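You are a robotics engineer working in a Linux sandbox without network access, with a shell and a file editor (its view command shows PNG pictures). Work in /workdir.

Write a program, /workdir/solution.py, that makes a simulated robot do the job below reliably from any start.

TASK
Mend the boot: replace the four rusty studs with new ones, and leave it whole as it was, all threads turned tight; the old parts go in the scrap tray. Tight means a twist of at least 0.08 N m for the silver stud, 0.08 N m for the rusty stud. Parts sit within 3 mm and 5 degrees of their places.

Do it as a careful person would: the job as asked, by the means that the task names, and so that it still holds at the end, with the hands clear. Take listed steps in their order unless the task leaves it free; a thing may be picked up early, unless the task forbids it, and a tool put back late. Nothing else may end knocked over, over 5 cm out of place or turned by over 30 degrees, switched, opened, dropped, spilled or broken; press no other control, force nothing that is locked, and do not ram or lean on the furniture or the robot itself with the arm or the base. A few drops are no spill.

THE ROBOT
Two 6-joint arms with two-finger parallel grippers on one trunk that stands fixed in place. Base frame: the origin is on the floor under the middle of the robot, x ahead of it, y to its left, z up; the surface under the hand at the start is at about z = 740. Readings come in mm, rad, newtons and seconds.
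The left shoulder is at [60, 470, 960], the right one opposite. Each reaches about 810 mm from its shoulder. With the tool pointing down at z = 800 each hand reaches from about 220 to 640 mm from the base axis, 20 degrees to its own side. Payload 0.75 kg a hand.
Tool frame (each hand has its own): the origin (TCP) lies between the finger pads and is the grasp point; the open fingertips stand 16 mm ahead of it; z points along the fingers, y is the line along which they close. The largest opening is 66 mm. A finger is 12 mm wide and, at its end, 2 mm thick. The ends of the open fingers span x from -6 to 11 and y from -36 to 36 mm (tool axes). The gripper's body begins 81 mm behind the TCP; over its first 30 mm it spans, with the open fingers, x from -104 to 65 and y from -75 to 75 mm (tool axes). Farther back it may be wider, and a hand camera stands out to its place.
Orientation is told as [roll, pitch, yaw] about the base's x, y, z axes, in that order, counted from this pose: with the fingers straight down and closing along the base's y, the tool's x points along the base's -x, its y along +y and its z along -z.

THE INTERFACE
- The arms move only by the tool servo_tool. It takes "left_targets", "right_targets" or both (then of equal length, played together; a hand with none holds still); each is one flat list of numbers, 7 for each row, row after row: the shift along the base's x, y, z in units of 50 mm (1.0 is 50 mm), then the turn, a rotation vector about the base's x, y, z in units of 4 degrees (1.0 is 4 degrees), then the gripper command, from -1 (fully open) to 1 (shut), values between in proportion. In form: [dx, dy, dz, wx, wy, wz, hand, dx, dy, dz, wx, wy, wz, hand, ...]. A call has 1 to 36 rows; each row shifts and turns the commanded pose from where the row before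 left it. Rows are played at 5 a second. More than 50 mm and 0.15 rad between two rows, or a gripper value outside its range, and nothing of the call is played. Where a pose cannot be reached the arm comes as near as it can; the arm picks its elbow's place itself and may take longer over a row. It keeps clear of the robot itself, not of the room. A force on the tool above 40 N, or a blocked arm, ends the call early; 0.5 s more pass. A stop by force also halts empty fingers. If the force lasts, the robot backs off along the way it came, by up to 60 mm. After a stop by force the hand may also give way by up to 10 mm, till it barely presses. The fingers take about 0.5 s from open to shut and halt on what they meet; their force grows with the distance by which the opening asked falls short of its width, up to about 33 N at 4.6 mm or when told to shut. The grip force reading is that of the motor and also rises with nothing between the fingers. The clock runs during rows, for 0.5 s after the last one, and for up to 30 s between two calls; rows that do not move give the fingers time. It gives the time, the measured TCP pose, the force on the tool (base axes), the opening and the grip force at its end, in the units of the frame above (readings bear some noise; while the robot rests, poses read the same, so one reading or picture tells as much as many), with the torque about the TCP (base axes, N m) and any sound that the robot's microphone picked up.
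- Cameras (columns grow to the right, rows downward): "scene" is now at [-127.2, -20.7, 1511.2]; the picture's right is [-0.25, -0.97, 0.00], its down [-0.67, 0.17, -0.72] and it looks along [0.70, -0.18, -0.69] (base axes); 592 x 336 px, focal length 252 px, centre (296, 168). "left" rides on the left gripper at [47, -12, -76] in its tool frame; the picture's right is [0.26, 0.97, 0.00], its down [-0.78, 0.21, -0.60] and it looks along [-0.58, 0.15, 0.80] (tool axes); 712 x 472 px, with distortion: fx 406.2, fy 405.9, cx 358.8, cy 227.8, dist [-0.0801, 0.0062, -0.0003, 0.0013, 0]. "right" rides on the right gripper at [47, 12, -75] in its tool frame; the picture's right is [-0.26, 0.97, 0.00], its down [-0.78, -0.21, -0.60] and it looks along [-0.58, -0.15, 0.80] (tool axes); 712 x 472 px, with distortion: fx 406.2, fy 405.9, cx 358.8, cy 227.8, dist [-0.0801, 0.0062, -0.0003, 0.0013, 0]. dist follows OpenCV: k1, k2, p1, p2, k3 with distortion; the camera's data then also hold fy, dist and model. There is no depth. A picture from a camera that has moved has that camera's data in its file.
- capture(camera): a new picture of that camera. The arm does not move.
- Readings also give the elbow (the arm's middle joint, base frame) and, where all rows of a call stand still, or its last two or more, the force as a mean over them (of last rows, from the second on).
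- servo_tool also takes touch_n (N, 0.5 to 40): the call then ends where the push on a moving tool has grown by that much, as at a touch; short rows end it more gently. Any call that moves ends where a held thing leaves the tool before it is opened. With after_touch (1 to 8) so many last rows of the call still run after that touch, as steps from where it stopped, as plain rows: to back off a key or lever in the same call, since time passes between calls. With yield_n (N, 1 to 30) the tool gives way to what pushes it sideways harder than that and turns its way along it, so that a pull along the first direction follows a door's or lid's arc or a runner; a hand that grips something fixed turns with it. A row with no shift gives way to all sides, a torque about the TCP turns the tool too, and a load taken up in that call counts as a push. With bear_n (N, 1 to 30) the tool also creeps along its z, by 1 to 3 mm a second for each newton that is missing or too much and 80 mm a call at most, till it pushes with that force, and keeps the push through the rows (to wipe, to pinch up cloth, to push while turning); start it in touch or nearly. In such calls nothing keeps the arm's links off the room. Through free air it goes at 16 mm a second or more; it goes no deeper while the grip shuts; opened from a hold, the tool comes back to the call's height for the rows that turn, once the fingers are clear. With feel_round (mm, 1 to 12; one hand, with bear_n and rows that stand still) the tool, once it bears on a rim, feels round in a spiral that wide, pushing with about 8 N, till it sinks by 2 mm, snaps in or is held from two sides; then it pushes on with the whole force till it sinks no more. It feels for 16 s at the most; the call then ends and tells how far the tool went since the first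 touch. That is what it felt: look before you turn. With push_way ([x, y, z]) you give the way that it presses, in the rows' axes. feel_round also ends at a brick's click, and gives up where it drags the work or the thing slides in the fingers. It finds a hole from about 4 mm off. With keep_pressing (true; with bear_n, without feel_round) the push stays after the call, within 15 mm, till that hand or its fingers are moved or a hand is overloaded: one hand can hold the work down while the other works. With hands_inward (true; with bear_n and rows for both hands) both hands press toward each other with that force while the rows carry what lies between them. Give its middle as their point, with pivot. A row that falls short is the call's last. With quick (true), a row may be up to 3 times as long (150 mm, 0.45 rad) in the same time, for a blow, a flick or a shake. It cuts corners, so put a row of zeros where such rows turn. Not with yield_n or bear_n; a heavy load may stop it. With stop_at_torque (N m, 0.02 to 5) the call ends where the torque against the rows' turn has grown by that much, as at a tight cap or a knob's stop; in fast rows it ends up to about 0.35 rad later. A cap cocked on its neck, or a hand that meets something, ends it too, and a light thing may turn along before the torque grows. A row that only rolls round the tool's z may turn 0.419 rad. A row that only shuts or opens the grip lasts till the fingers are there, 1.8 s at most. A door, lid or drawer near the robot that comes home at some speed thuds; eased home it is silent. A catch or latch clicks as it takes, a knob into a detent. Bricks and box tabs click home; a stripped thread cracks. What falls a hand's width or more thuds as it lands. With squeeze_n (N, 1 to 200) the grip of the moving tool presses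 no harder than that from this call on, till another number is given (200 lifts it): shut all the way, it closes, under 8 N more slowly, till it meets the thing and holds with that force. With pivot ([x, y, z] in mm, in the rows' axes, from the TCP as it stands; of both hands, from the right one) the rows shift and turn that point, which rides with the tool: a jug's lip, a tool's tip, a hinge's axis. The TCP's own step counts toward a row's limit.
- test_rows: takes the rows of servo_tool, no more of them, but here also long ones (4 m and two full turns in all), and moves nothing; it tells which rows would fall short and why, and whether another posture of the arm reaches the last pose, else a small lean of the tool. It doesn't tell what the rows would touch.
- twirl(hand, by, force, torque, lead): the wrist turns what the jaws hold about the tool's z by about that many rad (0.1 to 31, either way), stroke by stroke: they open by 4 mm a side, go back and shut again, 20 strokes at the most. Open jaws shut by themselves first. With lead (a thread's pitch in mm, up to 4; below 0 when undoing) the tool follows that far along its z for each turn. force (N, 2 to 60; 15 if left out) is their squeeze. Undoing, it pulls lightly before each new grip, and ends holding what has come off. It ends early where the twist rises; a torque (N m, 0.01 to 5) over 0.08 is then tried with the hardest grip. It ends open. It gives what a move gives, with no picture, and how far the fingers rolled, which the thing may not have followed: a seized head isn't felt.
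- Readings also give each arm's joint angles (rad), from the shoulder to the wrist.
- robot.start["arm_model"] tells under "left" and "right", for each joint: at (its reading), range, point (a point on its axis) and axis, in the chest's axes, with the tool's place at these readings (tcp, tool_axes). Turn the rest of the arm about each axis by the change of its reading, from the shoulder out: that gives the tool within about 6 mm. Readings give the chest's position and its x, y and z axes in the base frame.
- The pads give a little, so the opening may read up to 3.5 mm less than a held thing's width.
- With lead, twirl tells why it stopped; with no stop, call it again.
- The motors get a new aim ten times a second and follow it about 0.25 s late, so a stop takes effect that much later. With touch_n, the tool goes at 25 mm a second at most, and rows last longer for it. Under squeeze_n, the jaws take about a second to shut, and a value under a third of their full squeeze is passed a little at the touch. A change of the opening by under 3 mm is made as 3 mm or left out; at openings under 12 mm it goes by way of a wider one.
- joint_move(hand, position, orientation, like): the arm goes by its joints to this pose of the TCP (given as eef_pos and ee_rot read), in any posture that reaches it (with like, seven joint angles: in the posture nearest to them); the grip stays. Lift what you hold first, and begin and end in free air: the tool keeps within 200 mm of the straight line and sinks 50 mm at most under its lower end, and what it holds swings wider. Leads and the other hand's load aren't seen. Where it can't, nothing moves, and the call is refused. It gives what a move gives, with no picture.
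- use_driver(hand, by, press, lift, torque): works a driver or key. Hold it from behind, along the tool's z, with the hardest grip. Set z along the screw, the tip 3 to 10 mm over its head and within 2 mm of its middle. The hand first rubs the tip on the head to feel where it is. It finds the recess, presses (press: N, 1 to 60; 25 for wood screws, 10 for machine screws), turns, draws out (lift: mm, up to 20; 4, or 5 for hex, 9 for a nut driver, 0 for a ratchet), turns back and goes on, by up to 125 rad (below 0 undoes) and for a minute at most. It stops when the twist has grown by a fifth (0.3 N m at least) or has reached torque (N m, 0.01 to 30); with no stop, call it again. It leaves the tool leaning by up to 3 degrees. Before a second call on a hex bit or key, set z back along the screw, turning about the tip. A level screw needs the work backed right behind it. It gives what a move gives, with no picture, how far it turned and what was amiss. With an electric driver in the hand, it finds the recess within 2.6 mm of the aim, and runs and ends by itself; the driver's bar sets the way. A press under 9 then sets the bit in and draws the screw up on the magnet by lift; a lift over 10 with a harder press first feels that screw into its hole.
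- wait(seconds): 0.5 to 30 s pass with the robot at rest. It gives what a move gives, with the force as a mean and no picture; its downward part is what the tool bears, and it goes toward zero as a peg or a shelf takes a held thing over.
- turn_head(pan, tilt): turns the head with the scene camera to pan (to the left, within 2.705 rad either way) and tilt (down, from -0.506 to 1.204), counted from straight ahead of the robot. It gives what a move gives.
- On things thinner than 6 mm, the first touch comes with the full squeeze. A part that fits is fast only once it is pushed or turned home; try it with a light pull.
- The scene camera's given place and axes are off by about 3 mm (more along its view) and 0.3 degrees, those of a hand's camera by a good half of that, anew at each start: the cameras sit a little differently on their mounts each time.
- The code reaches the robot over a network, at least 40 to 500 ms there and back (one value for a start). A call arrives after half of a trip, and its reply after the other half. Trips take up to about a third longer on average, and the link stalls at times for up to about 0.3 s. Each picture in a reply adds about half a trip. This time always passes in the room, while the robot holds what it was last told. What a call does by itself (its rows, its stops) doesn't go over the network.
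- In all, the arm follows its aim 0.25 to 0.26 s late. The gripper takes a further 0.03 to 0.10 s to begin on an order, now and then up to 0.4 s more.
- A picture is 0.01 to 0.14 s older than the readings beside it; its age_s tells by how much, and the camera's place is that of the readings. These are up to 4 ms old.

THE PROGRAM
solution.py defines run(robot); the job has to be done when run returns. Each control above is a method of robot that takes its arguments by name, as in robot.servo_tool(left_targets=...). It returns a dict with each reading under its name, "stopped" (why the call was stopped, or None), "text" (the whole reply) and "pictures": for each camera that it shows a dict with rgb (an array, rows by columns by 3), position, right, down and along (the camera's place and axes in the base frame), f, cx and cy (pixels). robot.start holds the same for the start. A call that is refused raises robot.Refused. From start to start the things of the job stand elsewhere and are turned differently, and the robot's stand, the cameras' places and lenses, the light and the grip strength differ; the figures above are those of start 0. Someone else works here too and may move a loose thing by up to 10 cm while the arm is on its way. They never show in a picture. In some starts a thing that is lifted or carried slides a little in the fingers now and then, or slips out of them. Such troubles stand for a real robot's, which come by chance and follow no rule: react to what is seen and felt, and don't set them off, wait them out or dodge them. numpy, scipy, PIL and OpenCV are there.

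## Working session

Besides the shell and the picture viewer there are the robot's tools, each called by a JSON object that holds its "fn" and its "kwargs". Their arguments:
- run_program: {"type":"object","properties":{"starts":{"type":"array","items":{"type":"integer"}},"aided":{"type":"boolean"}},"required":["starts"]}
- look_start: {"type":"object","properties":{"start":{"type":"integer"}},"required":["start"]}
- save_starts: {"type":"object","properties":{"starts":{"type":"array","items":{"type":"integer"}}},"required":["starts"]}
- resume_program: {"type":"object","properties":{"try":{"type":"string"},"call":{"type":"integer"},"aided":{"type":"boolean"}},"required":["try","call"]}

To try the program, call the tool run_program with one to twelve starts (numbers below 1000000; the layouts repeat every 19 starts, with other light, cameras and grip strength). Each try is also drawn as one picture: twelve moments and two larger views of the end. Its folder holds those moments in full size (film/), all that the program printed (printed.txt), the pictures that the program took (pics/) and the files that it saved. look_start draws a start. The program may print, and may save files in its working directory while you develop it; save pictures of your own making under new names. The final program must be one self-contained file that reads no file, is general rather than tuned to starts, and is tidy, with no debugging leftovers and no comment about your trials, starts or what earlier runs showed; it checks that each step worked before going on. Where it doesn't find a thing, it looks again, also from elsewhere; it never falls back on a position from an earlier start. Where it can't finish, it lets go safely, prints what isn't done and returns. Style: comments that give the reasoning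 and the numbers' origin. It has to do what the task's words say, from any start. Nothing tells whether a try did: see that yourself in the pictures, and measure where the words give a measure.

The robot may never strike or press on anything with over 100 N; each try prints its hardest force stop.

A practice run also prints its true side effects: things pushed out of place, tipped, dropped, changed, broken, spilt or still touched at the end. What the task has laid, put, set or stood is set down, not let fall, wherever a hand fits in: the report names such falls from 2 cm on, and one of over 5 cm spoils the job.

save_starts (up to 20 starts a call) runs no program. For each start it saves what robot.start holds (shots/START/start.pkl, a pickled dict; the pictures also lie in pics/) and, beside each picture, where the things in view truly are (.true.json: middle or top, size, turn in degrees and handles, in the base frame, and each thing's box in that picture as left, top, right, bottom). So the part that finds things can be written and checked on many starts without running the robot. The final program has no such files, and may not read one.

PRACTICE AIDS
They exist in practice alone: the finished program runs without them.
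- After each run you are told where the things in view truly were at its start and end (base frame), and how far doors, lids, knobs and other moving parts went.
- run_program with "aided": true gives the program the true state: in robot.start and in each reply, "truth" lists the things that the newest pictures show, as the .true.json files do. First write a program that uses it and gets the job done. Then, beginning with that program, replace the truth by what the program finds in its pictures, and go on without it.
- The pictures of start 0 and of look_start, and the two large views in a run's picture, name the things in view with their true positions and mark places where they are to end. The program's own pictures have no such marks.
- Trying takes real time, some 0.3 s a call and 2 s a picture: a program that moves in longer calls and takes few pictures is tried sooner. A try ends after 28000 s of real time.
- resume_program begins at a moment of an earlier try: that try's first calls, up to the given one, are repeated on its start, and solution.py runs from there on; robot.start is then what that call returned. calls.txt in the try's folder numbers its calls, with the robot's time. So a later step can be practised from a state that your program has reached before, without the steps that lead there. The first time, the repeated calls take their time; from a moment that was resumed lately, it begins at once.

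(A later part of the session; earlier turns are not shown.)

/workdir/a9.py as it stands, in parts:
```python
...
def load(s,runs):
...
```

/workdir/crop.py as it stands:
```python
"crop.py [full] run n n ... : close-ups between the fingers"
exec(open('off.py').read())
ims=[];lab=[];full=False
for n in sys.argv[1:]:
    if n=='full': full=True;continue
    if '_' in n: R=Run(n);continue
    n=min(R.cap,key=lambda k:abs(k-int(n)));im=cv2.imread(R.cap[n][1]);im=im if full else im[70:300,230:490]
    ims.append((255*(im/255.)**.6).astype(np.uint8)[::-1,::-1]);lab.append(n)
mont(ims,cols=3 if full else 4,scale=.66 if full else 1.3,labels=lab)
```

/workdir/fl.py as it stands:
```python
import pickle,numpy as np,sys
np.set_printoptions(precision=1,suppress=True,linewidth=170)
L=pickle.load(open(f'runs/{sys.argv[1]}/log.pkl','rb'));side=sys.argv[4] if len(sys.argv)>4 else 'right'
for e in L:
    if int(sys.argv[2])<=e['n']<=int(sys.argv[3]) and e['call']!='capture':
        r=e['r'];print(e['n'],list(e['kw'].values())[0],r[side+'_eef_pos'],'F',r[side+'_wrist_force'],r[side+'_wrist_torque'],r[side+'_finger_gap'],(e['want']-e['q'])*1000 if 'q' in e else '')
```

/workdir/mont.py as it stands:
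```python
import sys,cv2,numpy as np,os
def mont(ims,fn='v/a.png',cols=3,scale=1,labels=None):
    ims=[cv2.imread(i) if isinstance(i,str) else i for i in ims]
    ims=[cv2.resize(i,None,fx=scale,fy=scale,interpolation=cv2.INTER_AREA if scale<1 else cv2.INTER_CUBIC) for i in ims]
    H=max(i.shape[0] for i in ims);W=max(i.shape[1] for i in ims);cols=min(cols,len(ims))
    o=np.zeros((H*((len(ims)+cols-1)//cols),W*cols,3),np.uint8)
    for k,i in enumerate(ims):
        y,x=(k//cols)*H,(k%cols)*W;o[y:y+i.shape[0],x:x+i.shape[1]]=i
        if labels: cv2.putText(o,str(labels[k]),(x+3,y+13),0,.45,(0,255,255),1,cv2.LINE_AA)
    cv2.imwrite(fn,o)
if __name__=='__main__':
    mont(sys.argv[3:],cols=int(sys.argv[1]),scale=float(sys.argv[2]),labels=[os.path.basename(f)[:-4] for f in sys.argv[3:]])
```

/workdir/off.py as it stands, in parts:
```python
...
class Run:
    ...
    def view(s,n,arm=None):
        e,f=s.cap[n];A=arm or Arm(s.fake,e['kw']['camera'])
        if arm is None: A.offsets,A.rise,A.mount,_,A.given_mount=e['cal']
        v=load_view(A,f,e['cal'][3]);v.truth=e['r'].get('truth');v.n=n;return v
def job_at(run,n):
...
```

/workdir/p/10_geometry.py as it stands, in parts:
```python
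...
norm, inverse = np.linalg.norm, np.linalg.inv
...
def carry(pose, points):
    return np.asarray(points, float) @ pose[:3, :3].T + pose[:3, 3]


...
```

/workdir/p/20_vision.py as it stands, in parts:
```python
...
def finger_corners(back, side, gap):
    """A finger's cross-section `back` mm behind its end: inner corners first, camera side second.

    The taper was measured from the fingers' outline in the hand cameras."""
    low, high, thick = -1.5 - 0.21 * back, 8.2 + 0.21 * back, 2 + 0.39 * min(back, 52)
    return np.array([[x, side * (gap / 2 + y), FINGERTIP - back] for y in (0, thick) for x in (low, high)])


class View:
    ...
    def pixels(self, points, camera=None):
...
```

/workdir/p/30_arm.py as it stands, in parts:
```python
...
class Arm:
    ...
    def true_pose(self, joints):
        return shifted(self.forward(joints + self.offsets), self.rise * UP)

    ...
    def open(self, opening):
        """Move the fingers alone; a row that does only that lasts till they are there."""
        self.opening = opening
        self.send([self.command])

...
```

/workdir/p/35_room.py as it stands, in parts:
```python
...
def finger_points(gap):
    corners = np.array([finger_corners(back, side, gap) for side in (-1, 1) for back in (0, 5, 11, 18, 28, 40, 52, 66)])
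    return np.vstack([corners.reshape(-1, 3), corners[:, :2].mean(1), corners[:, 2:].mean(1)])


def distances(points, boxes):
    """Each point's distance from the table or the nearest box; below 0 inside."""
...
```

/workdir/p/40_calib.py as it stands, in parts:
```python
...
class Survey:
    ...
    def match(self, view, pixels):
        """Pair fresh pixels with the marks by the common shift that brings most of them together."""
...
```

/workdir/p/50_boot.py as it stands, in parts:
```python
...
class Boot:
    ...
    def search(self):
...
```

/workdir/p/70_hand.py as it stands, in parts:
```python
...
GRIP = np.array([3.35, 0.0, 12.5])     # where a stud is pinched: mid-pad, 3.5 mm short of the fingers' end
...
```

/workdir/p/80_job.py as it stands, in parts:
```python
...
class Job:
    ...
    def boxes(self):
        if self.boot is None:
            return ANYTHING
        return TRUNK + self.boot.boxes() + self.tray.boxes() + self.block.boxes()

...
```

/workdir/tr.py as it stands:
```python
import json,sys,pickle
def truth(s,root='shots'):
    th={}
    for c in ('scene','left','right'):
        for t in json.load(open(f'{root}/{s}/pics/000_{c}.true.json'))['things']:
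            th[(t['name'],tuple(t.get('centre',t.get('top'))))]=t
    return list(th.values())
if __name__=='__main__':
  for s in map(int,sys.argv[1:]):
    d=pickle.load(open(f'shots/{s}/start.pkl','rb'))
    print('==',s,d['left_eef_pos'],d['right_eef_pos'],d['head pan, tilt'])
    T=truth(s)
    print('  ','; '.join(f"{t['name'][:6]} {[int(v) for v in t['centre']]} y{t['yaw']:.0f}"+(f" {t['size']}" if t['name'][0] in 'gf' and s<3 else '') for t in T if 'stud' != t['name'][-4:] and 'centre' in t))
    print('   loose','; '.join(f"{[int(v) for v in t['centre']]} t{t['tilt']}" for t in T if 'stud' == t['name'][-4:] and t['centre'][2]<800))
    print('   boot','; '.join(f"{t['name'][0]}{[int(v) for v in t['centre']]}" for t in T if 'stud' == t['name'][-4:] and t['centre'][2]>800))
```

```bash
cd /workdir && python crop.py full 028_start91 1066 1068 1070 1343 1320 1318; cat p/60_find.py; cat off.py; python fl.py 028_start91 1321 1327
```

```text
# ---------------------------------------------------------------------------- finding loose studs
# A stud rests on its stem's end, on stem and barrel, on the barrel, on barrel and tip, or on the tip.
RESTS = np.radians([0, 39, 90, 121, 180])
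RESTING_AXES = np.vstack([direction(tilt, np.linspace(0, 2 * np.pi, 1 + int(23 * np.sin(tilt)), endpoint=False))
                          for tilt in RESTS])


class Stud:
    """The middle of a stud's barrel and its axis from stem to tip, on the table or in a tool."""

    def __init__(self, kind, centre, axis, score=0.0):
        self.kind, self.centre, self.axis, self.score = kind, np.array(centre, float), unit(axis), score

    def carried(self, pose):
        return Stud(self.kind, carry(pose, self.centre), pose[:3, :3] @ self.axis, self.score)

    def surface(self):
        return carry(frame(turn_between(UP, unit(self.axis + [1e-6, 0, 0])), self.centre), LOOSE[self.kind].rims)

    def box(self):
        return box(self.centre, bearing(self.axis), 10, 9, self.centre[2] + 11)


def fit_stud(patches, stud, slack, play, soft=False):
    """Improve a stud's pose by about `slack` mm (along x, y, z) and `play` rad (about y, toward y)."""
    across = unit(np.cross(stud.axis, [1e-6, 1, 0]))
    sideways, spread = np.array([across, np.cross(across, stud.axis)]), np.r_[np.ones(3) * slack, np.ones(2) * play]

    def score(x):
        centres, axes = stud.centre + x[:, :3], unit(stud.axis + x[:, 3:] @ sideways)
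        agreement = np.mean([patch.score(LOOSE[stud.kind], centres, axes, soft) for patch in patches], axis=0)
        return agreement - 0.001 * np.square(x / spread).sum(1)
    x, best = climb(score, np.zeros(5), spread)
    return Stud(stud.kind, stud.centre + x[:3], stud.axis + x[3:] @ sideways, best)


def likely_points(view, kind, points):
    """Which of the points may be a stud's middle: rusty, or grey with edges running all ways."""
    def around(image):
        return sample(cv2.blur(np.float32(image), (size, size)), view.pixels(points))
    size = int(14 * view.lens[0, 0] / norm(points.mean((0, 1)) - view.camera[:3, 3]))
    if kind == "rusty":
        return around(view.rust) > 0.5
    light = np.log(view.smooth + 25)
    tint = light - np.median(light[view.free > 0], axis=0)
    cornered = np.sqrt(np.maximum(cv2.cornerMinEigenVal(light.mean(2), size // 2), 0))
    return (around(np.ptp(tint, axis=2) < 0.25) > 0.45) & (around(cornered) > 0.02) & (around(view.free) > 0.9)


def in_sight(view, point, boxes):
    return clearance(point + np.arange(12, 200, 3)[:, None] * unit(view.camera[:3, 3] - point), boxes) > 6


def distinct(studs):
    studs = sorted(studs, key=lambda stud: -stud.score)
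    return [stud for rank, stud in enumerate(studs) if all(norm((stud.centre - better.centre)[:2]) > 15 for better in studs[:rank])]


def best_rests(patches, kind, centres):
    """For every resting axis the best of these middles, best first."""
    axes = RESTING_AXES.repeat(len(centres), 0)
    scores = np.mean([patch.score(LOOSE[kind], np.tile(centres, (len(RESTING_AXES), 1)), axes, True) for patch in patches], axis=0)
    studs = [Stud(kind, centres[row.argmax()], axis, row.max()) for axis, row in zip(RESTING_AXES, scores.reshape(-1, len(centres)))]
    return sorted(studs, key=lambda stud: -stud.score)


def patches_of(views, point, boxes):
    return [Patch(view, point) for view in views if view.shows(point) > 0.7 and in_sight(view, point, boxes)]


def rough_match(view, views, kind, centres, boxes):
    """Match resting poses in one view, then let the other views tell the height."""
    guesses = best_rests([Patch(view, centres.mean(0))], kind, centres)[:16]
    if guesses[0].score < 0.14:
        return []
    pixels = view.pixels(np.array([guess.centre for guess in guesses]))
    centres = np.array([view.on_level(pixels, height) for height in centres[0, 2] + np.arange(-10, 18, 1.5)])
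    afloat = abs(distances(centres, boxes) - 8.5)
    patches = patches_of(views, centres[afloat[:, 0].argmin(), 0], boxes)
    if len(patches) < 2:
        return []
    centres, axes = centres.reshape(-1, 3), np.tile([guess.axis for guess in guesses], (len(centres), 1))
    scores = np.mean([patch.score(LOOSE[kind], centres, axes, True) for patch in patches], axis=0) * (afloat.ravel() < 6)
    return [Stud(kind, centres[scores.argmax()], axes[scores.argmax()], scores.max())]


def fine_match(views, rough, boxes):
    """Try all resting poses again in all views. The stud has to rest on something and to be of its colour."""
    patches = patches_of(views, rough.centre, boxes)
    if len(patches) < 2:
        return []
    rivals = []
    for guess in best_rests(patches, rough.kind, rough.centre + lattice(*[(-3.6, 3.6)] * 3, 1.3)):
        if len(rivals) < 4 and all(guess.axis @ rival.axis < 0.85 for rival in rivals):
            rivals.append(guess)
    fits = [fit_stud(patches, fit_stud(patches, rival, 0.7, 0.08, True), 0.3, 0.05) for rival in rivals]
    for stud in fits:
        gaps = distances(stud.surface(), boxes)
        stud.score -= 0.06 * max(min(abs(gaps.min()), abs(gaps[12:].min())) - 2, 0)      # the stem's end may be in a hole
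        inside = 0.4 * stud.centre + 0.6 * stud.surface()
        rust = np.mean([sample(patch.view.rust, patch.view.pixels(inside)[None]) for patch in patches])
        stud.score -= max(abs(rust - (stud.kind == "rusty")) - 0.35, 0)
    return fits


def find_studs(views, kind, place, radius, boxes):
    """The studs of one kind within the radius that at least two of the views agree on, best first."""
    cells, steps = lattice((-radius, radius), (-radius, radius), (0, 0), 16)[::2], lattice((-7.5, 7.5), (-7.5, 7.5), (0, 0), 1.6)[::2]
    points = place + 14 * UP + cells[norm(cells, axis=1) < radius + 8, None] + steps
    rough = [stud for view in views[:-1] for cell, likely in zip(points, likely_points(view, kind, points)) if likely.any()
             for stud in rough_match(view, views, kind, cell[likely], boxes)]
    fine = [stud for guess in distinct(rough)[:10] if guess.score > 0.1 for stud in fine_match(views, guess, boxes)]
    return [stud for stud in distinct(fine) if stud.score > 0.42]


"offline helpers: load parts, rebuild Views from saved pictures"
import glob,pickle,json,os,time,sys
for _f in sorted(glob.glob('p/*.py')): exec(compile(open(_f).read(),_f,'exec'))
from mont import mont
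from tr import truth
np.set_printoptions(precision=2,suppress=True,linewidth=170)
class Fake:
    def __init__(s,start): s.start=pickle.load(open(f'shots/{start}/start.pkl','rb'))
def load_view(arm,f,gap=66):
    pic=json.load(open(f[:-4]+'.json'));pic['rgb']=cv2.imread(f)[...,::-1].copy()
    for k,v in arm.robot.start['pictures'][arm.side].items(): pic.setdefault(k,v)
    v=View(arm,pic,arm.backward(arm.camera_pose(pic)@inverse(arm.given_mount)),gap);v.file=f;return v
def drawp(view,shape,p,a=UP,gam=.6,sc=1.5):
    P=Patch(view,p);im=(255*(P.rgb/255.)**gam).astype(np.uint8);im[P.free==0]//=2;im=cv2.resize(im,None,fx=sc,fy=sc)
    for u in P.outline(shape,p[None],a[None])[0][0]: cv2.circle(im,tuple(np.rint((u+.5)*sc-.5).astype(int)),0,(0,255,0))
    return im[::-1,::-1,::-1].copy()
class Run:
    def __init__(s,run):
        s.run=run;s.start=int(run.split('start')[1].split('_')[0]);s.log=pickle.load(open(f'runs/{run}/log.pkl','rb'))
        F=sorted([f for f in glob.glob(f'runs/{run}/pics/*.png') if '/000_' not in f],key=lambda f:int(f.split('/')[-1].split('_')[0]))
        C=[e for e in s.log if e['call']=='capture'];s.cap={e['n']:(e,f) for e,f in zip(C,F)}
        if len(C)!=len(F): print('pics',len(F),'captures',len(C))
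        s.fake=Fake(0)
    def view(s,n,arm=None):
        e,f=s.cap[n];A=arm or Arm(s.fake,e['kw']['camera'])
        if arm is None: A.offsets,A.rise,A.mount,_,A.given_mount=e['cal']
        v=load_view(A,f,e['cal'][3]);v.truth=e['r'].get('truth');v.n=n;return v
def job_at(run,n):
    "a Job with the state that the notes tell at call n"
    import re
    R=Run(run);J=Job(R.fake)
    for A in J.arms:
        e=[e for e in R.log if e['n']<=n and e['call']=='capture' and e['kw']['camera']==A.side and 'cal' in e][-1]
        A.offsets,A.rise,A.mount,_,A.given_mount=e['cal']
        A.reply=[e for e in R.log if e['n']<=n and e['call']!='capture'][-1]['r']
    for l in open(f'runs/{run}/out.txt'):
        m=re.match(r'\[(\d+) \d+s\] +(\w+) (.*)',l)
        if not m or int(m[1])>n: continue
        if m[2]=='boot':
            H=np.array(eval(re.search(r'\[\[.*\]\]',m[3])[0]));J.boot=Boot.__new__(Boot);J.boot.arm=J.right;J.boot.seats=[Seat(J.right,np.r_[h,SEAT]) for h in H];J.boot.pattern=J.boot.homes-J.boot.homes.mean(0)
        if m[2]=='square':
            w=m[3].split()
            if float(w[-2])>=.8 and float(w[-1])>=.5: (J.tray if w[0]=='65.0' else J.block).place=np.array(eval(re.search(r'\[.*\]',m[3])[0]))
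    J.block.label=np.array([-1.,0,0]);J.ready=True
    return J,R
1321 15 [323.7, -615.4, 799.5] F [5.3, -2.4, -2.4] [0.08, 0.13, -0.01] 65.5 [ 3.6 -6.4  8.  -3.9 -1.9  3.8]
1323 9 [279.7, -641.5, 803.5] F [-3.0, 2.7, 4.5] [-0.5, -0.38, -0.38] 64.7 [ -1.4   3.   -5.5   3.9  -8.2 -51.8]
1325 9 [277.1, -643.3, 801.2] F [5.3, 0.0, -2.8] [-0.12, -0.08, 0.14] 62.0 
1326 right [275.7, -643.1, 801.5] F [-1.3, 1.6, -0.4] [0.0, 0.05, 0.02] 62.4 
1327 11 [350.3, -469.0, 1020.6] F [0.3, -0.7, -3.3] [-0.05, -0.11, 0.02] 65.9 [ 2.7  1.7 -0.4 -1.9  1.4  4.3]
```

View /workdir/v/a.png

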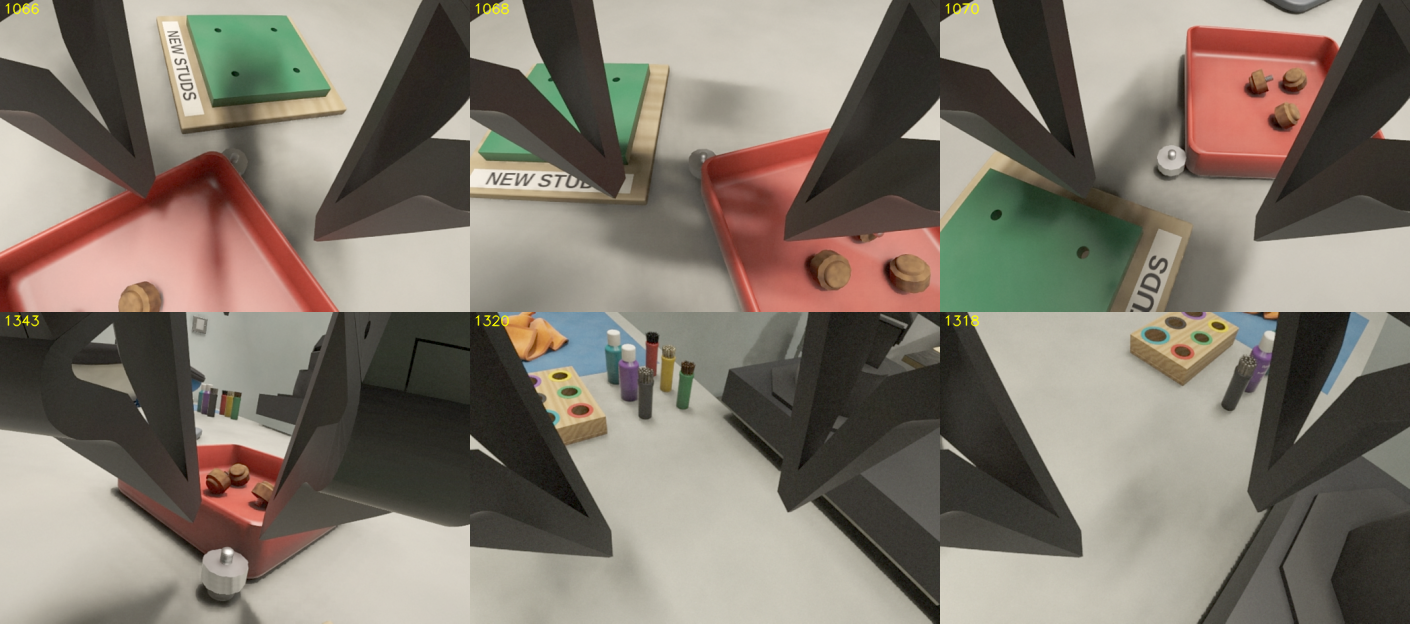

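```bash
cd /workdir && cat p/45_table.py; grep "square 65" runs/028_start91/out.txt | awk '{n=substr($1,2)+0; if((n>1030&&n<1075)||(n>1225&&n<1260)||(n>1325&&n<1362))print}' | cut -c1-120
```

```text
# ---------------------------------------------------------------------------- block and tray
PLATE = TABLE + 18.0           # top of the block's green plate


def plate_holes(view):
    """Pixels at the middle of each small dark spot that has green all round it."""
    green = view.smooth[..., 1]
    usual, spots = cv2.medianBlur(view.rgb[..., 1], 41), []
    for blob in blobs(green < 0.55 * usual, 4):
        if np.ptp(blob, axis=0).max() < 30:
            mask = np.zeros(green.shape, np.uint8)
            mask[blob[:, 1], blob[:, 0]] = 1
            inner, outer = (cv2.dilate(mask, None, iterations=n) > 0 for n in (2, 4))
            if view.green[outer & ~inner].mean() > 0.97:
                darkness = np.clip(0.9 - green[inner] / np.median(green[outer & ~inner]), 1e-6, 0.6)
                spots.append(darkness @ np.argwhere(inner)[:, ::-1] / darkness.sum())
    return spots


class Square:
    """A square thing of one colour on the table, followed in whatever pictures show it."""

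    def __init__(self, mask, half, bottom, top):
        self.mask, self.half, self.levels = mask, half, np.linspace(top, bottom, 3)
        self.place, self.seen_by = None, None      # x, y and yaw, in the map of that arm

    @property
    def pose(self):
        return frame(about_z(self.place[2]), np.r_[self.place[:2], self.levels[0]])

    def cover(self, places, rays):
        """For each place and ray: 1 where the ray meets the thing, 0 where it passes."""
        x, y, yaw = np.float32(places).T[..., None, None]
        dx, dy, c, s = rays[..., 0] - x, rays[..., 1] - y, np.cos(yaw), np.sin(yaw)
        return np.clip((self.half - np.maximum(abs(dx * c + dy * s), abs(dy * c - dx * s)).min(1)) / 4 + 0.5, 0, 1)

    def silhouette(self, view, middle):
        """The colour near the middle, with the gaps filled that labels and studs leave in it."""
        mask = cv2.morphologyEx(self.mask(view), cv2.MORPH_OPEN, np.ones((5, 5)))
        parts = [b for b in blobs(mask, 200) if norm(view.on_level(b.mean(0), middle[2]) - middle) < 2.2 * self.half]
        return cv2.fillConvexPoly(0 * mask, cv2.convexHull(np.vstack(parts)), 1) if parts else 0 * mask

    def update(self, views):
        """Gives the share of the thing that the best view showed, or 0 if it was not recognised."""
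        patches = [view.on_level(cv2.convexHull(blob), self.levels[0]) for view in views for blob in blobs(self.mask(view), 200)]
        shapes = [cv2.minAreaRect(np.float32(points[:, :2])) for points in patches]
        shapes = [shape for shape in shapes if min(shape[1]) > 0.5 * self.half and 1.1 < max(shape[1]) / self.half < 3.2]
        if not shapes:
            return 0.0
        middle, _, degrees = max(shapes, key=lambda shape: np.prod(shape[1]))
        spots = np.r_[middle, self.levels[0]] + np.random.default_rng(0).uniform(-2.2, 2.2, (3000, 3)) * [self.half, self.half, 0]
        rays, signs = [], []
        for view in views:
            pixels = view.pixels(spots)
            pixels = pixels[sample(view.free, pixels[None], cv2.INTER_NEAREST)[0] > 0]
            if len(pixels):
                rays.append([view.on_level(pixels, level) for level in self.levels])
                signs.append(2.0 * sample(self.silhouette(view, spots.mean(0)), pixels[None], cv2.INTER_NEAREST)[0] - 1)
        rays, signs = np.float32(np.hstack(rays)), np.float32(np.hstack(signs))
        guesses = [np.r_[middle, np.radians(degrees)]] + [self.place] * (self.place is not None)

        def score(places):
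            # Where only one side shows, the slight pull toward the last place settles the rest.
            return self.cover(places, rays) @ signs / (1 + (signs > 0).sum()) - 3e-4 * norm((places - guesses[-1])[:, :2], axis=1)
        place, best = max((climb(score, guess, [10, 10, 0.15], 9, 64) for guess in guesses), key=lambda fit: fit[1])
        share = max(view.shows(np.r_[place[:2], self.levels[0]], self.half) for view in views)
        note("  square", self.half, place, best, share)
        if best < 0.8 or share < 0.5:
            return 0.0
        place[2] = guesses[-1][2] + wrap(place[2] - guesses[-1][2], np.pi / 2)
        self.place, self.seen_by = place, views[0].arm
        return share

    def agrees(self, view):
        """Whether the colour near the hand shows where it is expected, and only there."""
        pixels = np.argwhere(view.free[::8, ::8])[:, ::-1] * 8
        rays = np.array([view.on_level(pixels, level) for level in self.levels])
        near = norm(rays[0] - view.tool[:3, 3], axis=1) < 200
        expected, seen = self.cover([self.place], rays)[0][near] > 0.5, self.mask(view)[tuple(pixels[near].T[::-1])] > 0
        note("  agrees", (expected ^ seen).sum(), (expected | seen).sum())
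        return (expected ^ seen).sum() < 0.3 * (expected | seen).sum() + 60

    def find(self, arm, places, boxes):
        """Look where it was last, then at the places; gives a view that shows most of it."""
        for attempt in range(2 * len(places) + 2):
            known = self.place is not None and (attempt < 2 or attempt % 2)
            target = np.r_[(self.place if known else places[attempt // 2 % len(places)])[:2], self.levels[0]]
            view = look_at(arm, target, boxes, 340 if arm.held else 270, 0.1 if arm.held else -0.3, (0, 0.7, -0.7)[attempt % 3])
            if view is not None and self.update([view]) > (0.5 if arm.held else 0.8):
                return view
        raise Trouble(f"the {type(self).__name__.lower()} was not found")


class Tray(Square):
    FLOOR, RIM = TABLE + 4.0, TABLE + 30.0

    def __init__(self):
        super().__init__(lambda view: view.red, 65.0, TABLE, self.RIM)
        self.contents = []             # rusty studs, in the tray's own axes

    def holds(self, stud):
        return abs(carry(inverse(self.pose), stud.centre)[:2]).max() < 60 and stud.centre[2] < self.RIM

    def boxes(self):
        if self.place is None:
            return []
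        walls = [box(self.pose[:3, 3] + 63 * direction(np.pi / 2, way), way, 2.5, 65, self.RIM)
                 for way in self.place[2] + np.arange(4) * np.pi / 2]
        return walls + [box(self.place, self.place[2], 63, 63, self.FLOOR)]


class Block(Square):
    """The block is followed by its green plate. The wood stands out by 15 mm, and by 25 at the label."""
    WOOD = TABLE + 8.0

    def __init__(self):
        super().__init__(lambda view: view.green, 50.0, self.WOOD, PLATE)
        self.label = np.zeros(3)       # votes for the way in which the label lies

    def update(self, views):
        share = super().update(views)
        for view, way in itertools.product(views if share else [], np.arange(4) * np.pi / 2):
            strip = carry(self.pose, lattice((61, 61), (-45, 45), (-10, -10), 3) @ about_z(way).T)
            red, green, blue = (sample(channel * view.free, view.pixels(strip)[None]) for channel in cv2.split(view.smooth))
            white = (blue > 0.8 * np.maximum(red, green)) & (green > 0.7 * np.median(view.rgb[view.free > 0]))
            self.label += white.mean() * direction(np.pi / 2, self.place[2] + way)
        return share

    def boxes(self):
        if self.place is None:
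            return []
        yaw = bearing(self.label) + wrap(self.place[2] - bearing(self.label), np.pi / 2)
        return [box(self.place, yaw, 50, 50, PLATE), box(self.pose[:3, 3] + 5 * direction(np.pi / 2, yaw), yaw, 70, 65, self.WOOD)]


[1031 2085s]   square 65.0 [471.87, 15.92, 0.44] 0.93 0.86
[1040 2104s]   square 65.0 [460.17, 9.68, 0.45] 0.9 1.0
[1046 2118s]   square 65.0 [457.76, 2.32, 0.52] 0.72 0.14
[1052 2130s]   square 65.0 [459.07, 6.91, 0.5] 0.93 0.43
[1058 2144s]   square 65.0 [458.86, 6.98, 0.38] 0.89 0.29
[1064 2156s]   square 65.0 [460.61, 9.55, 0.45] 0.94 1.0
[1070 2172s]   square 65.0 [458.35, 8.73, 0.4] 0.94 0.43
[1228 2467s]   square 65.0 [464.98, -5.5, 0.41] 0.91 0.14
[1236 2486s]   square 65.0 [474.85, 19.14, 0.48] 0.94 0.71
[1242 2498s]   square 65.0 [471.93, 17.5, 0.5] 0.91 0.86
[1248 2509s]   square 65.0 [471.33, 17.46, 0.46] 0.93 0.71
[1334 2702s]   square 65.0 [460.05, 9.31, 0.44] 0.91 1.0
[1340 2718s]   square 65.0 [460.52, 7.49, 0.43] 0.92 0.71
[1353 2744s]   square 65.0 [460.1, 3.87, 0.43] 0.92 0.71
[1359 2754s]   square 65.0 [461.72, 6.07, 0.42] 0.94 1.0
```

```bash
cd /workdir && cat > g1.py <<'E'
exec(open('off.py').read())
def note(*a):pass
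J,R=job_at('028_start91',1340)
print(J.tray.place)
L={e['n']:e for e in R.log}
for n in (1342,1344,1345):
    J.left.reply=L[n]['r'];T=J.left.pose;P=carry(T,finger_points(25.7));d=distances(P,J.tray.boxes())
    print(n,carry(T,GRIP),d.min(),P[d.argmin()],carry(inverse(J.tray.pose),P[d.argmin()]),T[2,:3])
T=J.left.true_pose(L[1345]['want']);P=carry(T,finger_points(25.7));d=distances(P,J.tray.boxes())
print('goal',carry(T,GRIP),d.min(),carry(inverse(J.tray.pose),P[d.argmin()]))
print(carry(inverse(J.tray.pose),carry(T,np.vstack([finger_corners(0,s,25.7) for s in (-1,1)]))))
print('stud',carry(inverse(J.tray.pose),[501.8,92.85,749]))
ims=[]
for n in (1343,1340,1338):
    v=R.view(n);im=np.ascontiguousarray(v.rgb[...,::-1])
    for z in (0,-30):
        c=carry(J.tray.pose,np.array([[x,y,z] for x,y in [(65,t) for t in np.arange(-65,66,2)]+[(t,65) for t in np.arange(-65,66,2)]]))
        for u in v.pixels(c): cv2.circle(im,tuple(np.rint(u).astype(int)),1,(0,255,0),-1)
    ims.append(im[60:400,150:570][::-1,::-1])
mont(ims,cols=3,scale=1.1)
E
python g1.py
```

```text
[460.52   7.49   0.43]
1342 [502.91  92.45 772.43] 3.172405681960151 [488.89  94.52 772.63] [62.07 67.28  2.63] [-0.61  0.   -0.79]
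1344 [505.77  91.68 766.45] -0.23597925149717192 [491.72  93.6  766.54] [64.26 65.26 -3.46] [-0.62  0.01 -0.78]
1345 [507.51  89.55 765.78] -1.23567332405689 [491.75  92.35 765.8 ] [63.76 64.12 -4.2 ] [-0.63  0.02 -0.78]
goal [501.36  93.28 748.58] 2.8398342664888787 [ 82.19  49.26 -27.16]
[[ 61.    68.68 -21.21]
 [ 67.5   72.75 -27.16]
 [ 59.94  70.38 -21.21]
 [ 66.44  74.44 -27.16]
 [ 74.63  46.89 -21.21]
 [ 81.13  50.96 -27.16]
 [ 75.69  45.2  -21.21]
 [ 82.19  49.26 -27.16]]
stud [ 73.11  60.38 -21.  ]
```

View /workdir/v/a.png

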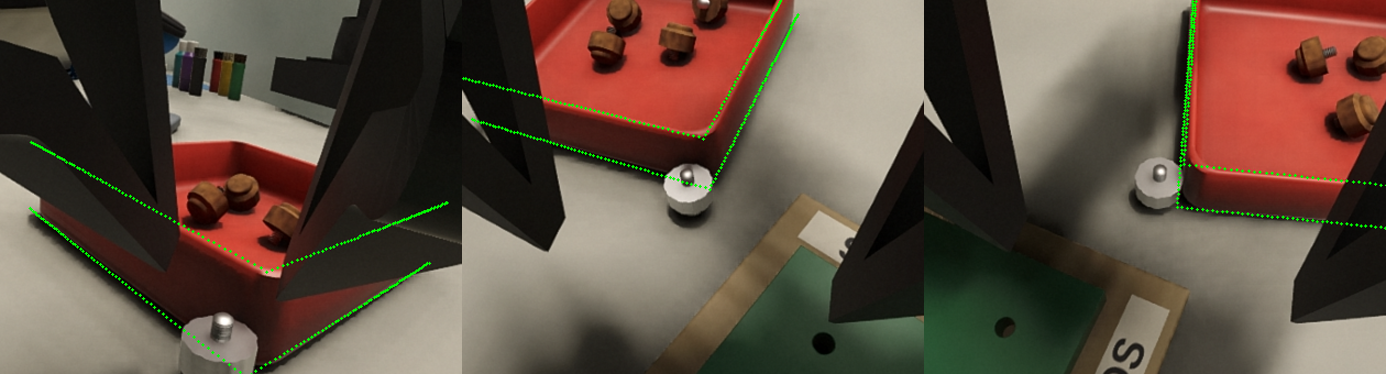

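```bash
cd /workdir && cat > ts.py <<'E'
import pickle,glob,sys,re,numpy as np
for d in sorted(glob.glob('runs/%s_*'%sys.argv[1])):
    L={e['n']:e for e in pickle.load(open(d+'/log.pkl','rb'))};s='';gf=[]
    for l in open(d+'/out.txt'):
        m=re.match(r'\[(\d+) \d+s\] +(turn|peck) (\S+)',l)
        if not m: continue
        if m[2]=='peck': s+=' |';continue
        e=L[int(m[1])]
        if 'stop_at_torque' in e['kw']:
            s+=' %s%d'%('*' if e['r']['stopped'] else '',round(100*e['r']['right_wrist_torque'][2]));gf.append(e['r']['right_grip_force'])
    print(d[9:],'%.0f'%np.median(gf),s)
E
python ts.py 025; python ts.py 028
```

```text
start57 33  | | | | *-12 *-13 | 29 *-20 12 36 *-20 *-13 | *-6 *-15
start58 33  | 20 *-17 12 *-19 21 *-13 17 18 22 *-17 *-15 | *-13 *-20 | *-13 *-17 | *-6 *-14
start60 33  | *-14 *-17 | 26 *-25 *-12 | *-10 *-12 | *-10 *-11
start61 33  | *-12 *-12 | 21 *-8 21 *-15 17 15 *-15 *-7 | *-6 *-17 | *-4 *-15
start63 33  | 32 *-17 *-9 | *-3 *-16 | *-14 *-17 | | *-6 *-10
start64 33  | 24 14 *-21 *-11 | *2 *-17 | *-12 *-15 | *-6 *-3
start67 33  | | *-9 *-12 | *-15 *-12 | *-10 *-13 | *-2 *-6
start68 33  | 29 *-10 *-17 | 20 *-22 *-11 | *-8 *-13 | *-11 *-17
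start69 33  | *-7 *-15 | *-11 *-10 | *-16 *-16 | *-15 *-15
start70 33  | 12 *-14 30 *-11 26 *-15 27 *-16 *-5 | *-18 *-12 | *-1 *-8 | *-13 *-7
start72 33  | 28 *-9 32 25 *-19 33 *-18 *-10 | 15 *-18 *-13 | *-13 *-8
start74 33  | *-8 27 *-17 *-4 | 23 *-15 26 *-11 *-6 | *-1 *-16 | *-4 *-8
start72 33  | 22 *-15 *-21 | *-17 19 33 *-13 *-11 | *-11 *-8 | 14 *-18 21 *-6 22 *-14 22 17 16 11 22 16 13 *-11 *-16
start76 33  | 23 *-21 *-15 | 22 *-19 *-10 | *-11 *-19 | *-17 *-15
start78 33  | 29 *-23 *-10 | *-10 15 *-24 12 *-22 *-13 | *-5 *-9 | *-10 12 *-7 *-15
start79 33  | *-15 *-3 | 25 *-24 *1 | *-7 *-17 | *-8 *-9
start84 33  | *-5 10 18 *-13 8 *-6 *-16 | 15 13 *-12 *-9 | 30 *-12 *-19 | *-5 *-15
start85 33  | *-19 *-5 | *-16 16 *-6 *-19 | 21 *-17 *-8 | *-13 18 *-19 *-8
start89 33  | 24 *-13 *-5 | *-4 *-16 | *-14 *-17 | *-18 21 *-10 25 13 *-16 *-17
start90 33  | 28 *-21 *-12 | *-9 *-10 | *-7 *-16 | *-7 16 *-17 *-3
start91 33  | 38 *-11 *-10 | *-13 20 *-18 *-8 | *-14 21 13 11 9 10 *-16 20 *-12 *-14 *-12
start92 33  | *-9 15 *-11 *-9 | 33 *-15 *-17 | 20 *-13 *-15 | 18 18 *-9 *-11
start93 33  | 35 36 *-11 *0 | *-8 *-8 | 11 *0 23 24 *-7 *-19 | 15 13 17 23 *-4 *-13
start94 33  | *-17 *-6 | 32 *-17 5 31 *-13 22 *-28 22 *-20 16 *-26 *-19 | *-16 *-16 | 31 24 *-10 *-15
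```

```bash
cd /workdir && cat > ts2.py <<'E'
import pickle,glob,sys,re,numpy as np
F=[];N=[]
for d in sorted(glob.glob('runs/%s_*'%sys.argv[1])):
    L={e['n']:e for e in pickle.load(open(d+'/log.pkl','rb'))};s='';yaw=None;pend=None;fr=[]
    for l in open(d+'/out.txt'):
        m=re.match(r'\[(\d+) \d+s\] +(turn|peck|sight|approach) (\S+)',l)
        if not m: continue
        if m[2]=='approach': tilt=float(l.split()[-3]);continue
        if m[2]=='peck': s+='\n   t%d'%tilt;first=True;fr=[];continue
        if m[2]=='sight':
            k=re.search(r" n (\S+) \('s', \[.*\], (-?\d+),",l)
            if k:
                if pend: s+=' [%.1f %.1f %s%d d%d]'%(*pend,(yaw-int(k[2])+20)%360-20);pend=None
                yaw,n=int(k[2]),float(k[1])
            continue
        e=L[int(m[1])];tz=e['r']['right_wrist_torque'][2]
        if 'stop_at_torque' in e['kw']:
            if first: s+=' free %d..%d'%(100*min(fr),100*max(fr));first=False
            pend=(n,float(m[3]),'*' if e['r']['stopped'] else '',round(100*tz))
        elif float(m[3])<0: fr.append(tz)
    print(d[9:],s)
E
python ts2.py 028 | cut -c1-200 | head -46
```

```text
start72 
   t41 free 2..13 [0.2 -1.6 22 d90] [-0.1 -0.2 *-15 d7] [-0.1 -0.0 *-21 d236]
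   t41 free 1..10 [0.2 -1.2 *-17 d66] [0.0 -1.0 19 d0] [-0.2 -1.9 33 d0] [-0.5 -0.2 *-13 d0] [-0.5 -0.2 *-11 d-16]
   t0 free 1..6 [0.2 -1.7 *-11 d76] [-0.1 -0.8 *-8 d160]
   t0 free 0..4 [0.2 -2.4 14 d77] [-0.2 -0.0 *-18 d-2] [-0.2 -1.0 21 d2] [-0.3 -0.4 *-6 d0] [-0.4 -1.0 22 d0] [-0.6 -1.0 *-14 d0] [-0.7 -1.0 22 d0] [-0.9 -2.4 17 d1] [-1.3 -2.4 16 d1] [-1.6 -2.4 11 d0
start76 
   t41 free 2..13 [0.2 -2.2 23 d77] [-0.1 -0.0 *-21 d-1] [-0.1 -0.2 *-15 d92]
   t31 free -1..15 [0.2 -2.3 22 d73] [-0.2 -0.4 *-19 d0] [-0.2 -0.8 *-10 d148]
   t0 free -1..8 [0.2 -1.4 *-11 d78] [-0.0 -0.1 *-19 d203]
   t0 free -1..8 [0.2 -1.4 *-17 d73]
start78 
   t21 free -4..10 [0.2 -2.4 29 d65] [-0.2 -0.0 *-23 d-2] [-0.2 -0.1 *-10 d2]
   t21 free 1..11 [0.2 -1.5 *-10 d75] [-0.0 -1.0 15 d1] [-0.2 -0.0 *-24 d-1] [-0.2 -1.0 12 d1] [-0.4 -0.0 *-22 d-1] [-0.4 -0.1 *-13 d277]
   t0 free 2..7 [0.2 -1.9 *-5 d81] [-0.1 -0.2 *-9 d292]
   t0 free -4..8 [0.2 -2.0 *-10 d77] [-0.1 -1.0 12 d0] [-0.3 -0.9 *-7 d0]
start79 
   t41 free -2..14 [0.2 -1.3 *-15 d73] [-0.0 -0.3 *-3 d0]
   t38 free -1..11 [0.2 -2.1 25 d0] [-0.1 -0.1 *-24 d0] [-0.1 -0.2 *1 d155]
   t0 free -2..8 [0.2 -2.0 *-7 d110] [-0.1 -0.2 *-17 d-11]
   t0 free -2..7 [0.2 -1.4 *-8 d79]
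start84 
   t0 free -3..8 [0.2 -1.7 *-5 d98] [-0.1 -1.0 10 d0] [-0.2 -2.4 18 d2] [-0.6 -0.8 *-13 d-2] [-0.8 -1.0 8 d2] [-0.9 -0.2 *-6 d0] [-0.9 -0.0 *-16 d0]
   t0 free -5..7 [0.2 -2.4 15 d78] [-0.2 -2.4 13 d168] [-0.6 -0.4 *-12 d195] [-0.6 -0.2 *-9 d202]
   t0 free -4..9 [0.2 -2.4 30 d83] [-0.2 -0.3 *-12 d0] [-0.2 -0.1 *-19 d-4]
   t0 free -2..9 [0.2 -1.4 *-5 d73]
start85 
   t31 free 5..13 [0.2 -1.0 *-19 d55] [0.1 -0.7 *-5 d7]
   t0 free -1..9 [0.2 -1.5 *-16 d79] [-0.0 -1.0 16 d0] [-0.2 -1.4 *-6 d0] [-0.4 -0.8 *-19 d312]
   t0 free 0..10 [0.2 -2.4 21 d80] [-0.2 -0.0 *-17 d-2] [-0.2 -0.7 *-8 d33]
   t0 free 2..7 [0.2 -1.4 *-13 d75] [-0.0 -1.0 18 d0] [-0.2 -0.9 *-19 d0]
start89 
   t24 free 1..11 [0.2 -2.4 24 d87] [-0.2 -0.0 *-13 d0] [-0.2 -0.3 *-5 d328]
   t7 free 0..7 [0.2 -1.4 *-4 d83] [-0.0 -0.2 *-16 d262]
   t0 free 0..7 [0.2 -1.9 *-14 d77] [-0.1 -0.1 *-17 d171]
   t0 free 0..7 [0.2 -1.9 *-18 d104] [-0.1 -1.0 21 d5] [-0.3 -2.1 *-10 d2] [-0.6 -1.0 25 d0] [-0.8 -2.4 13 d2] [-1.1 -0.1 *-16 d0]
start90 
   t28 free 4..14 [0.2 -2.4 28 d76] [-0.2 -0.0 *-21 d-3] [-0.2 -0.1 *-12 d226]
   t17 free 2..11 [0.2 -1.1 *-9 d61] [0.0 -0.7 *-10 d93]
   t0 free 1..10 [0.2 -1.4 *-7 d83] [-0.0 -0.1 *-16 d112]
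   t0 free 1..7 [0.2 -1.4 *-7 d78] [-0.0 -1.0 16 d1] [-0.2 -2.1 *-17 d4]
start91 
   t41 free 3..12 [0.2 -1.7 38 d55] [-0.1 -0.2 *-11 d0] [-0.1 -0.3 *-10 d236]
   t41 free -6..11 [0.2 -1.3 *-13 d69] [-0.0 -1.0 20 d0] [-0.2 -0.2 *-18 d0] [-0.2 -0.7 *-8 d-10]
   t0 free -1..6 [0.2 -1.5 *-14 d74] [-0.0 -1.0 21 d0] [-0.2 -2.4 13 d0] [-0.6 -2.4 11 d1] [-1.0 -2.4 9 d0] [-1.3 -2.4 10 d1] [-1.7 -1.1 *-16 d-1] [-1.9 -1.0 20 d1] [-2.0 -2.1 *-12 d0] [-2.4 -1.1 *-14
start92 
   t41 free 6..14 [0.2 -0.4 *-9 d22] [0.1 -1.0 15 d20] [-0.0 -0.2 *-11 d0] [-0.1 -0.0 *-9 d176]
```

```bash
cd /workdir && grep -n "in_sight\|rise" p/*.py | cut -c1-170; cat p/20_vision.py | head -120
```

```text
p/20_vision.py:87:            rise = sample(grey, edge + blur * outward) - sample(grey, edge - blur * outward)
p/20_vision.py:88:            return np.sqrt(np.maximum(rise, 0)).mean(1)
p/30_arm.py:17:        self.offsets, self.rise = np.zeros(6), 0.0              # true minus read: joints, height
p/30_arm.py:43:        return shifted(self.forward(joints + self.offsets), self.rise * UP)
p/30_arm.py:46:        return self.backward(shifted(pose, -self.rise * UP)) - self.offsets
p/40_calib.py:28:            self.arm.offsets, self.arm.rise = x[:6] * self.DOUBT[:6], x[6] * self.DOUBT[6]
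p/40_calib.py:33:        guess = np.r_[np.r_[self.arm.offsets, self.arm.rise] / (self.DOUBT + 1e-12), np.zeros(before.size)]
p/40_calib.py:60:    note("calibrate", arm.side, miss, np.degrees(arm.offsets), arm.rise, survey.marks[:, :2], [len(s[1]) for s in survey.sightings])
p/40_calib.py:61:    if miss > 1.5 or abs(arm.rise) > 15:       # a sound fit is good to a fraction of a pixel
p/40_calib.py:62:        arm.offsets, arm.rise = np.zeros(6), 0.0
p/50_boot.py:30:        note("boot", survey.solve(), np.degrees(arm.offsets), arm.rise, survey.marks[:, :2], [len(s[1]) for s in survey.sightings])
p/55_thread.py:3:PITCH, THREAD_TURNS = 0.82, 6.0        # measured: a stud rises by 4.9 mm before it comes off
p/60_find.py:50:def in_sight(view, point, boxes):
p/60_find.py:68:    return [Patch(view, point) for view in views if view.shows(point) > 0.7 and in_sight(view, point, boxes)]
p/70_hand.py:68:        note("  aim", step, score, in_sight(view, stud.centre, boxes))
p/70_hand.py:70:            if in_sight(view, stud.centre, boxes):
p/70_hand.py:122:    """From above the planned pose: sink until the stud touches, then let go and rise."""
p/80_job.py:256:        """Let go of anything but a loose stud, and rise clear."""
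# ---------------------------------------------------------------------------- seeing
FINGERTIP = 16.0               # ahead of the TCP, from the task
FULL_GAP = 66.0


def finger_corners(back, side, gap):
    """A finger's cross-section `back` mm behind its end: inner corners first, camera side second.

    The taper was measured from the fingers' outline in the hand cameras."""
    low, high, thick = -1.5 - 0.21 * back, 8.2 + 0.21 * back, 2 + 0.39 * min(back, 52)
    return np.array([[x, side * (gap / 2 + y), FINGERTIP - back] for y in (0, thick) for x in (low, high)])


class View:
    """A hand camera's picture; its place follows the arm's calibration as that gets better."""

    def __init__(self, arm, picture, joints, gap):
        self.arm, self.joints, self.gap, self.rgb = arm, joints, gap, picture["rgb"]
        self.lens = np.array([[picture["f"], 0, picture["cx"]], [0, picture["fy"], picture["cy"]], [0, 0, 1]])
        self.distortion = np.asarray(picture["dist"], float)
        self.free = np.zeros(self.rgb.shape[:2], np.uint8)      # 1 where no finger is in the way
        self.free[2:-2, 2:-2] = 1
        for side in (-1, 1):
            knuckle = finger_corners(70, side, gap) + [[0, 0, 0], [10, 0, 0]] * 2
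            for part in ([finger_corners(0, side, gap), finger_corners(52, side, gap)],
                         [finger_corners(50, side, gap), knuckle]):
                hull = cv2.convexHull(np.int32(self.pixels(np.vstack(part), arm.mount)))
                cv2.fillConvexPoly(self.free, hull, 0)
                cv2.polylines(self.free, [hull], True, 0, 8)
        # Colours are told by ratios, which hold in light and shade; sheen pales them toward 1.
        self.smooth = cv2.GaussianBlur(self.rgb.astype(np.float32), (0, 0), 1)
        r, g, b = cv2.split(self.smooth)
        self.rust = self.free * ((r > 1.2 * g) & (g > 1.25 * b) & (g > 0.42 * r) & (r > b + 14))
        self.green = self.free * ((g > 1.13 * r + 3) & (g > 1.08 * b))
        self.red = self.free * ((r > 1.45 * g + 6) & (g - b < 0.33 * (r - b)))

    @property
    def tool(self):
        return self.arm.true_pose(self.joints)

    @property
    def camera(self):
        return self.tool @ self.arm.mount

    def pixels(self, points, camera=None):
        camera = self.camera if camera is None else camera
        seen = (points - camera[:3, 3]) @ camera[:3, :3]
        x, y = (seen[..., i] / np.maximum(seen[..., 2], 1) for i in (0, 1))
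        k1, k2, p1, p2 = self.distortion[:4]
        rr = np.minimum(x * x + y * y, 4)
        scale = 1 + k1 * rr + k2 * rr * rr + 2 * (p1 * y + p2 * x)
        return np.stack([x * scale + p2 * rr, y * scale + p1 * rr], -1) @ self.lens[:2, :2] + self.lens[:2, 2]

    def on_level(self, pixels, height):
        """Where the rays through these pixels meet a level plane."""
        flat = cv2.undistortPoints(np.asarray(pixels, float).reshape(-1, 1, 2), self.lens, self.distortion)
        camera = self.camera
        rays = np.c_[flat[:, 0], np.ones(len(flat))] @ camera[:3, :3].T
        return camera[:3, 3] + rays * (height - camera[2, 3]) / np.minimum(rays[:, 2:], -0.01)

    def shows(self, point, radius=10.0):
        """The share of a ball round the point that lies in the picture and beside the fingers."""
        spots = point + radius * np.vstack([np.eye(3), -np.eye(3), np.zeros(3)]) @ self.camera[:3, :3].T
        return sample(self.free, self.pixels(spots)[None], cv2.INTER_NEAREST).mean()


def sample(image, pixels, method=cv2.INTER_LINEAR):
    return cv2.remap(image, pixels.astype(np.float32), None, method)


def fit_mount(view):
    """The camera's true place on the hand, from where the dark fingers show in its picture."""
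    share = np.linspace(0.1, 0.9, 16)[:, None]
    points, outward = [], []
    for side in (-1, 1):
        end, root = finger_corners(0, side, view.gap), finger_corners(33, side, view.gap)
        for a, b in ((root[3], end[3]), (end[1], end[0]), (end[0], root[0])):
            along = unit(np.diff(view.pixels(np.array([a, b]), view.arm.mount), axis=0)[0])
            points.append(a + share * (b - a))
            outward += [side * np.array([-along[1], along[0]])] * len(share)
    points, outward, step = np.vstack(points), np.array(outward), np.zeros(3)
    for blur in (5.0, 2.0, 1.0):
        grey = cv2.GaussianBlur(view.rgb.astype(np.float32).mean(2), (0, 0), blur)

        def contrast(steps):
            edge = view.pixels(points - steps[:, None], view.arm.mount)
            rise = sample(grey, edge + blur * outward) - sample(grey, edge - blur * outward)
            return np.sqrt(np.maximum(rise, 0)).mean(1)
        step = climb(contrast, step, [0.4 * blur] * 3, rounds=10)[0]
    return shifted(view.arm.mount, step)


class Shape:
    """The visible edges of a turned part, tabulated by the angle between its axis and the eye."""
    STEP, SAMPLES = np.radians(3), 96

    def __init__(self, outline, faint):
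        radii, heights = np.array(outline).T
        self.rims = np.vstack([r * direction(np.pi / 2, np.arange(12) * np.pi / 6) + h * UP for r, h in outline])
        self.points, self.tangents, self.length = [], [], []
        for angle in np.arange(61) * self.STEP:
            eye = direction(angle, 0)
            points, tangents = self.edges(outline, faint, eye)
            ray = points[:, None] + np.arange(0.5, 24, 0.75)[:, None] * eye
            solid = np.interp(ray[..., 2], heights + np.arange(len(radii)) * 1e-6, radii, 0, 0)
            hidden = (norm(ray[..., :2], axis=-1) < solid - 0.03).any(1)
            run = np.cumsum(norm(np.cross(tangents, eye), axis=1) * ~hidden)
            chosen = np.searchsorted(run, (np.arange(self.SAMPLES) + 0.5) / self.SAMPLES * run[-1])
            self.points.append(points[chosen])
            self.tangents.append(unit(tangents[chosen]))
            self.length.append(run[-1])
        self.points, self.tangents, self.length = map(np.float32, (self.points, self.tangents, self.length))

    @staticmethod
    def edges(outline, faint, eye):
        """Points on the rims and flanks, with tangents as long as the piece each stands for."""
        points, tangents = [], []
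        for index, (radius, height) in enumerate(outline):
            angles = np.linspace(0, 2 * np.pi, int(12 * radius), endpoint=False)
            points.append(radius * direction(np.pi / 2, angles) + height * UP)
```

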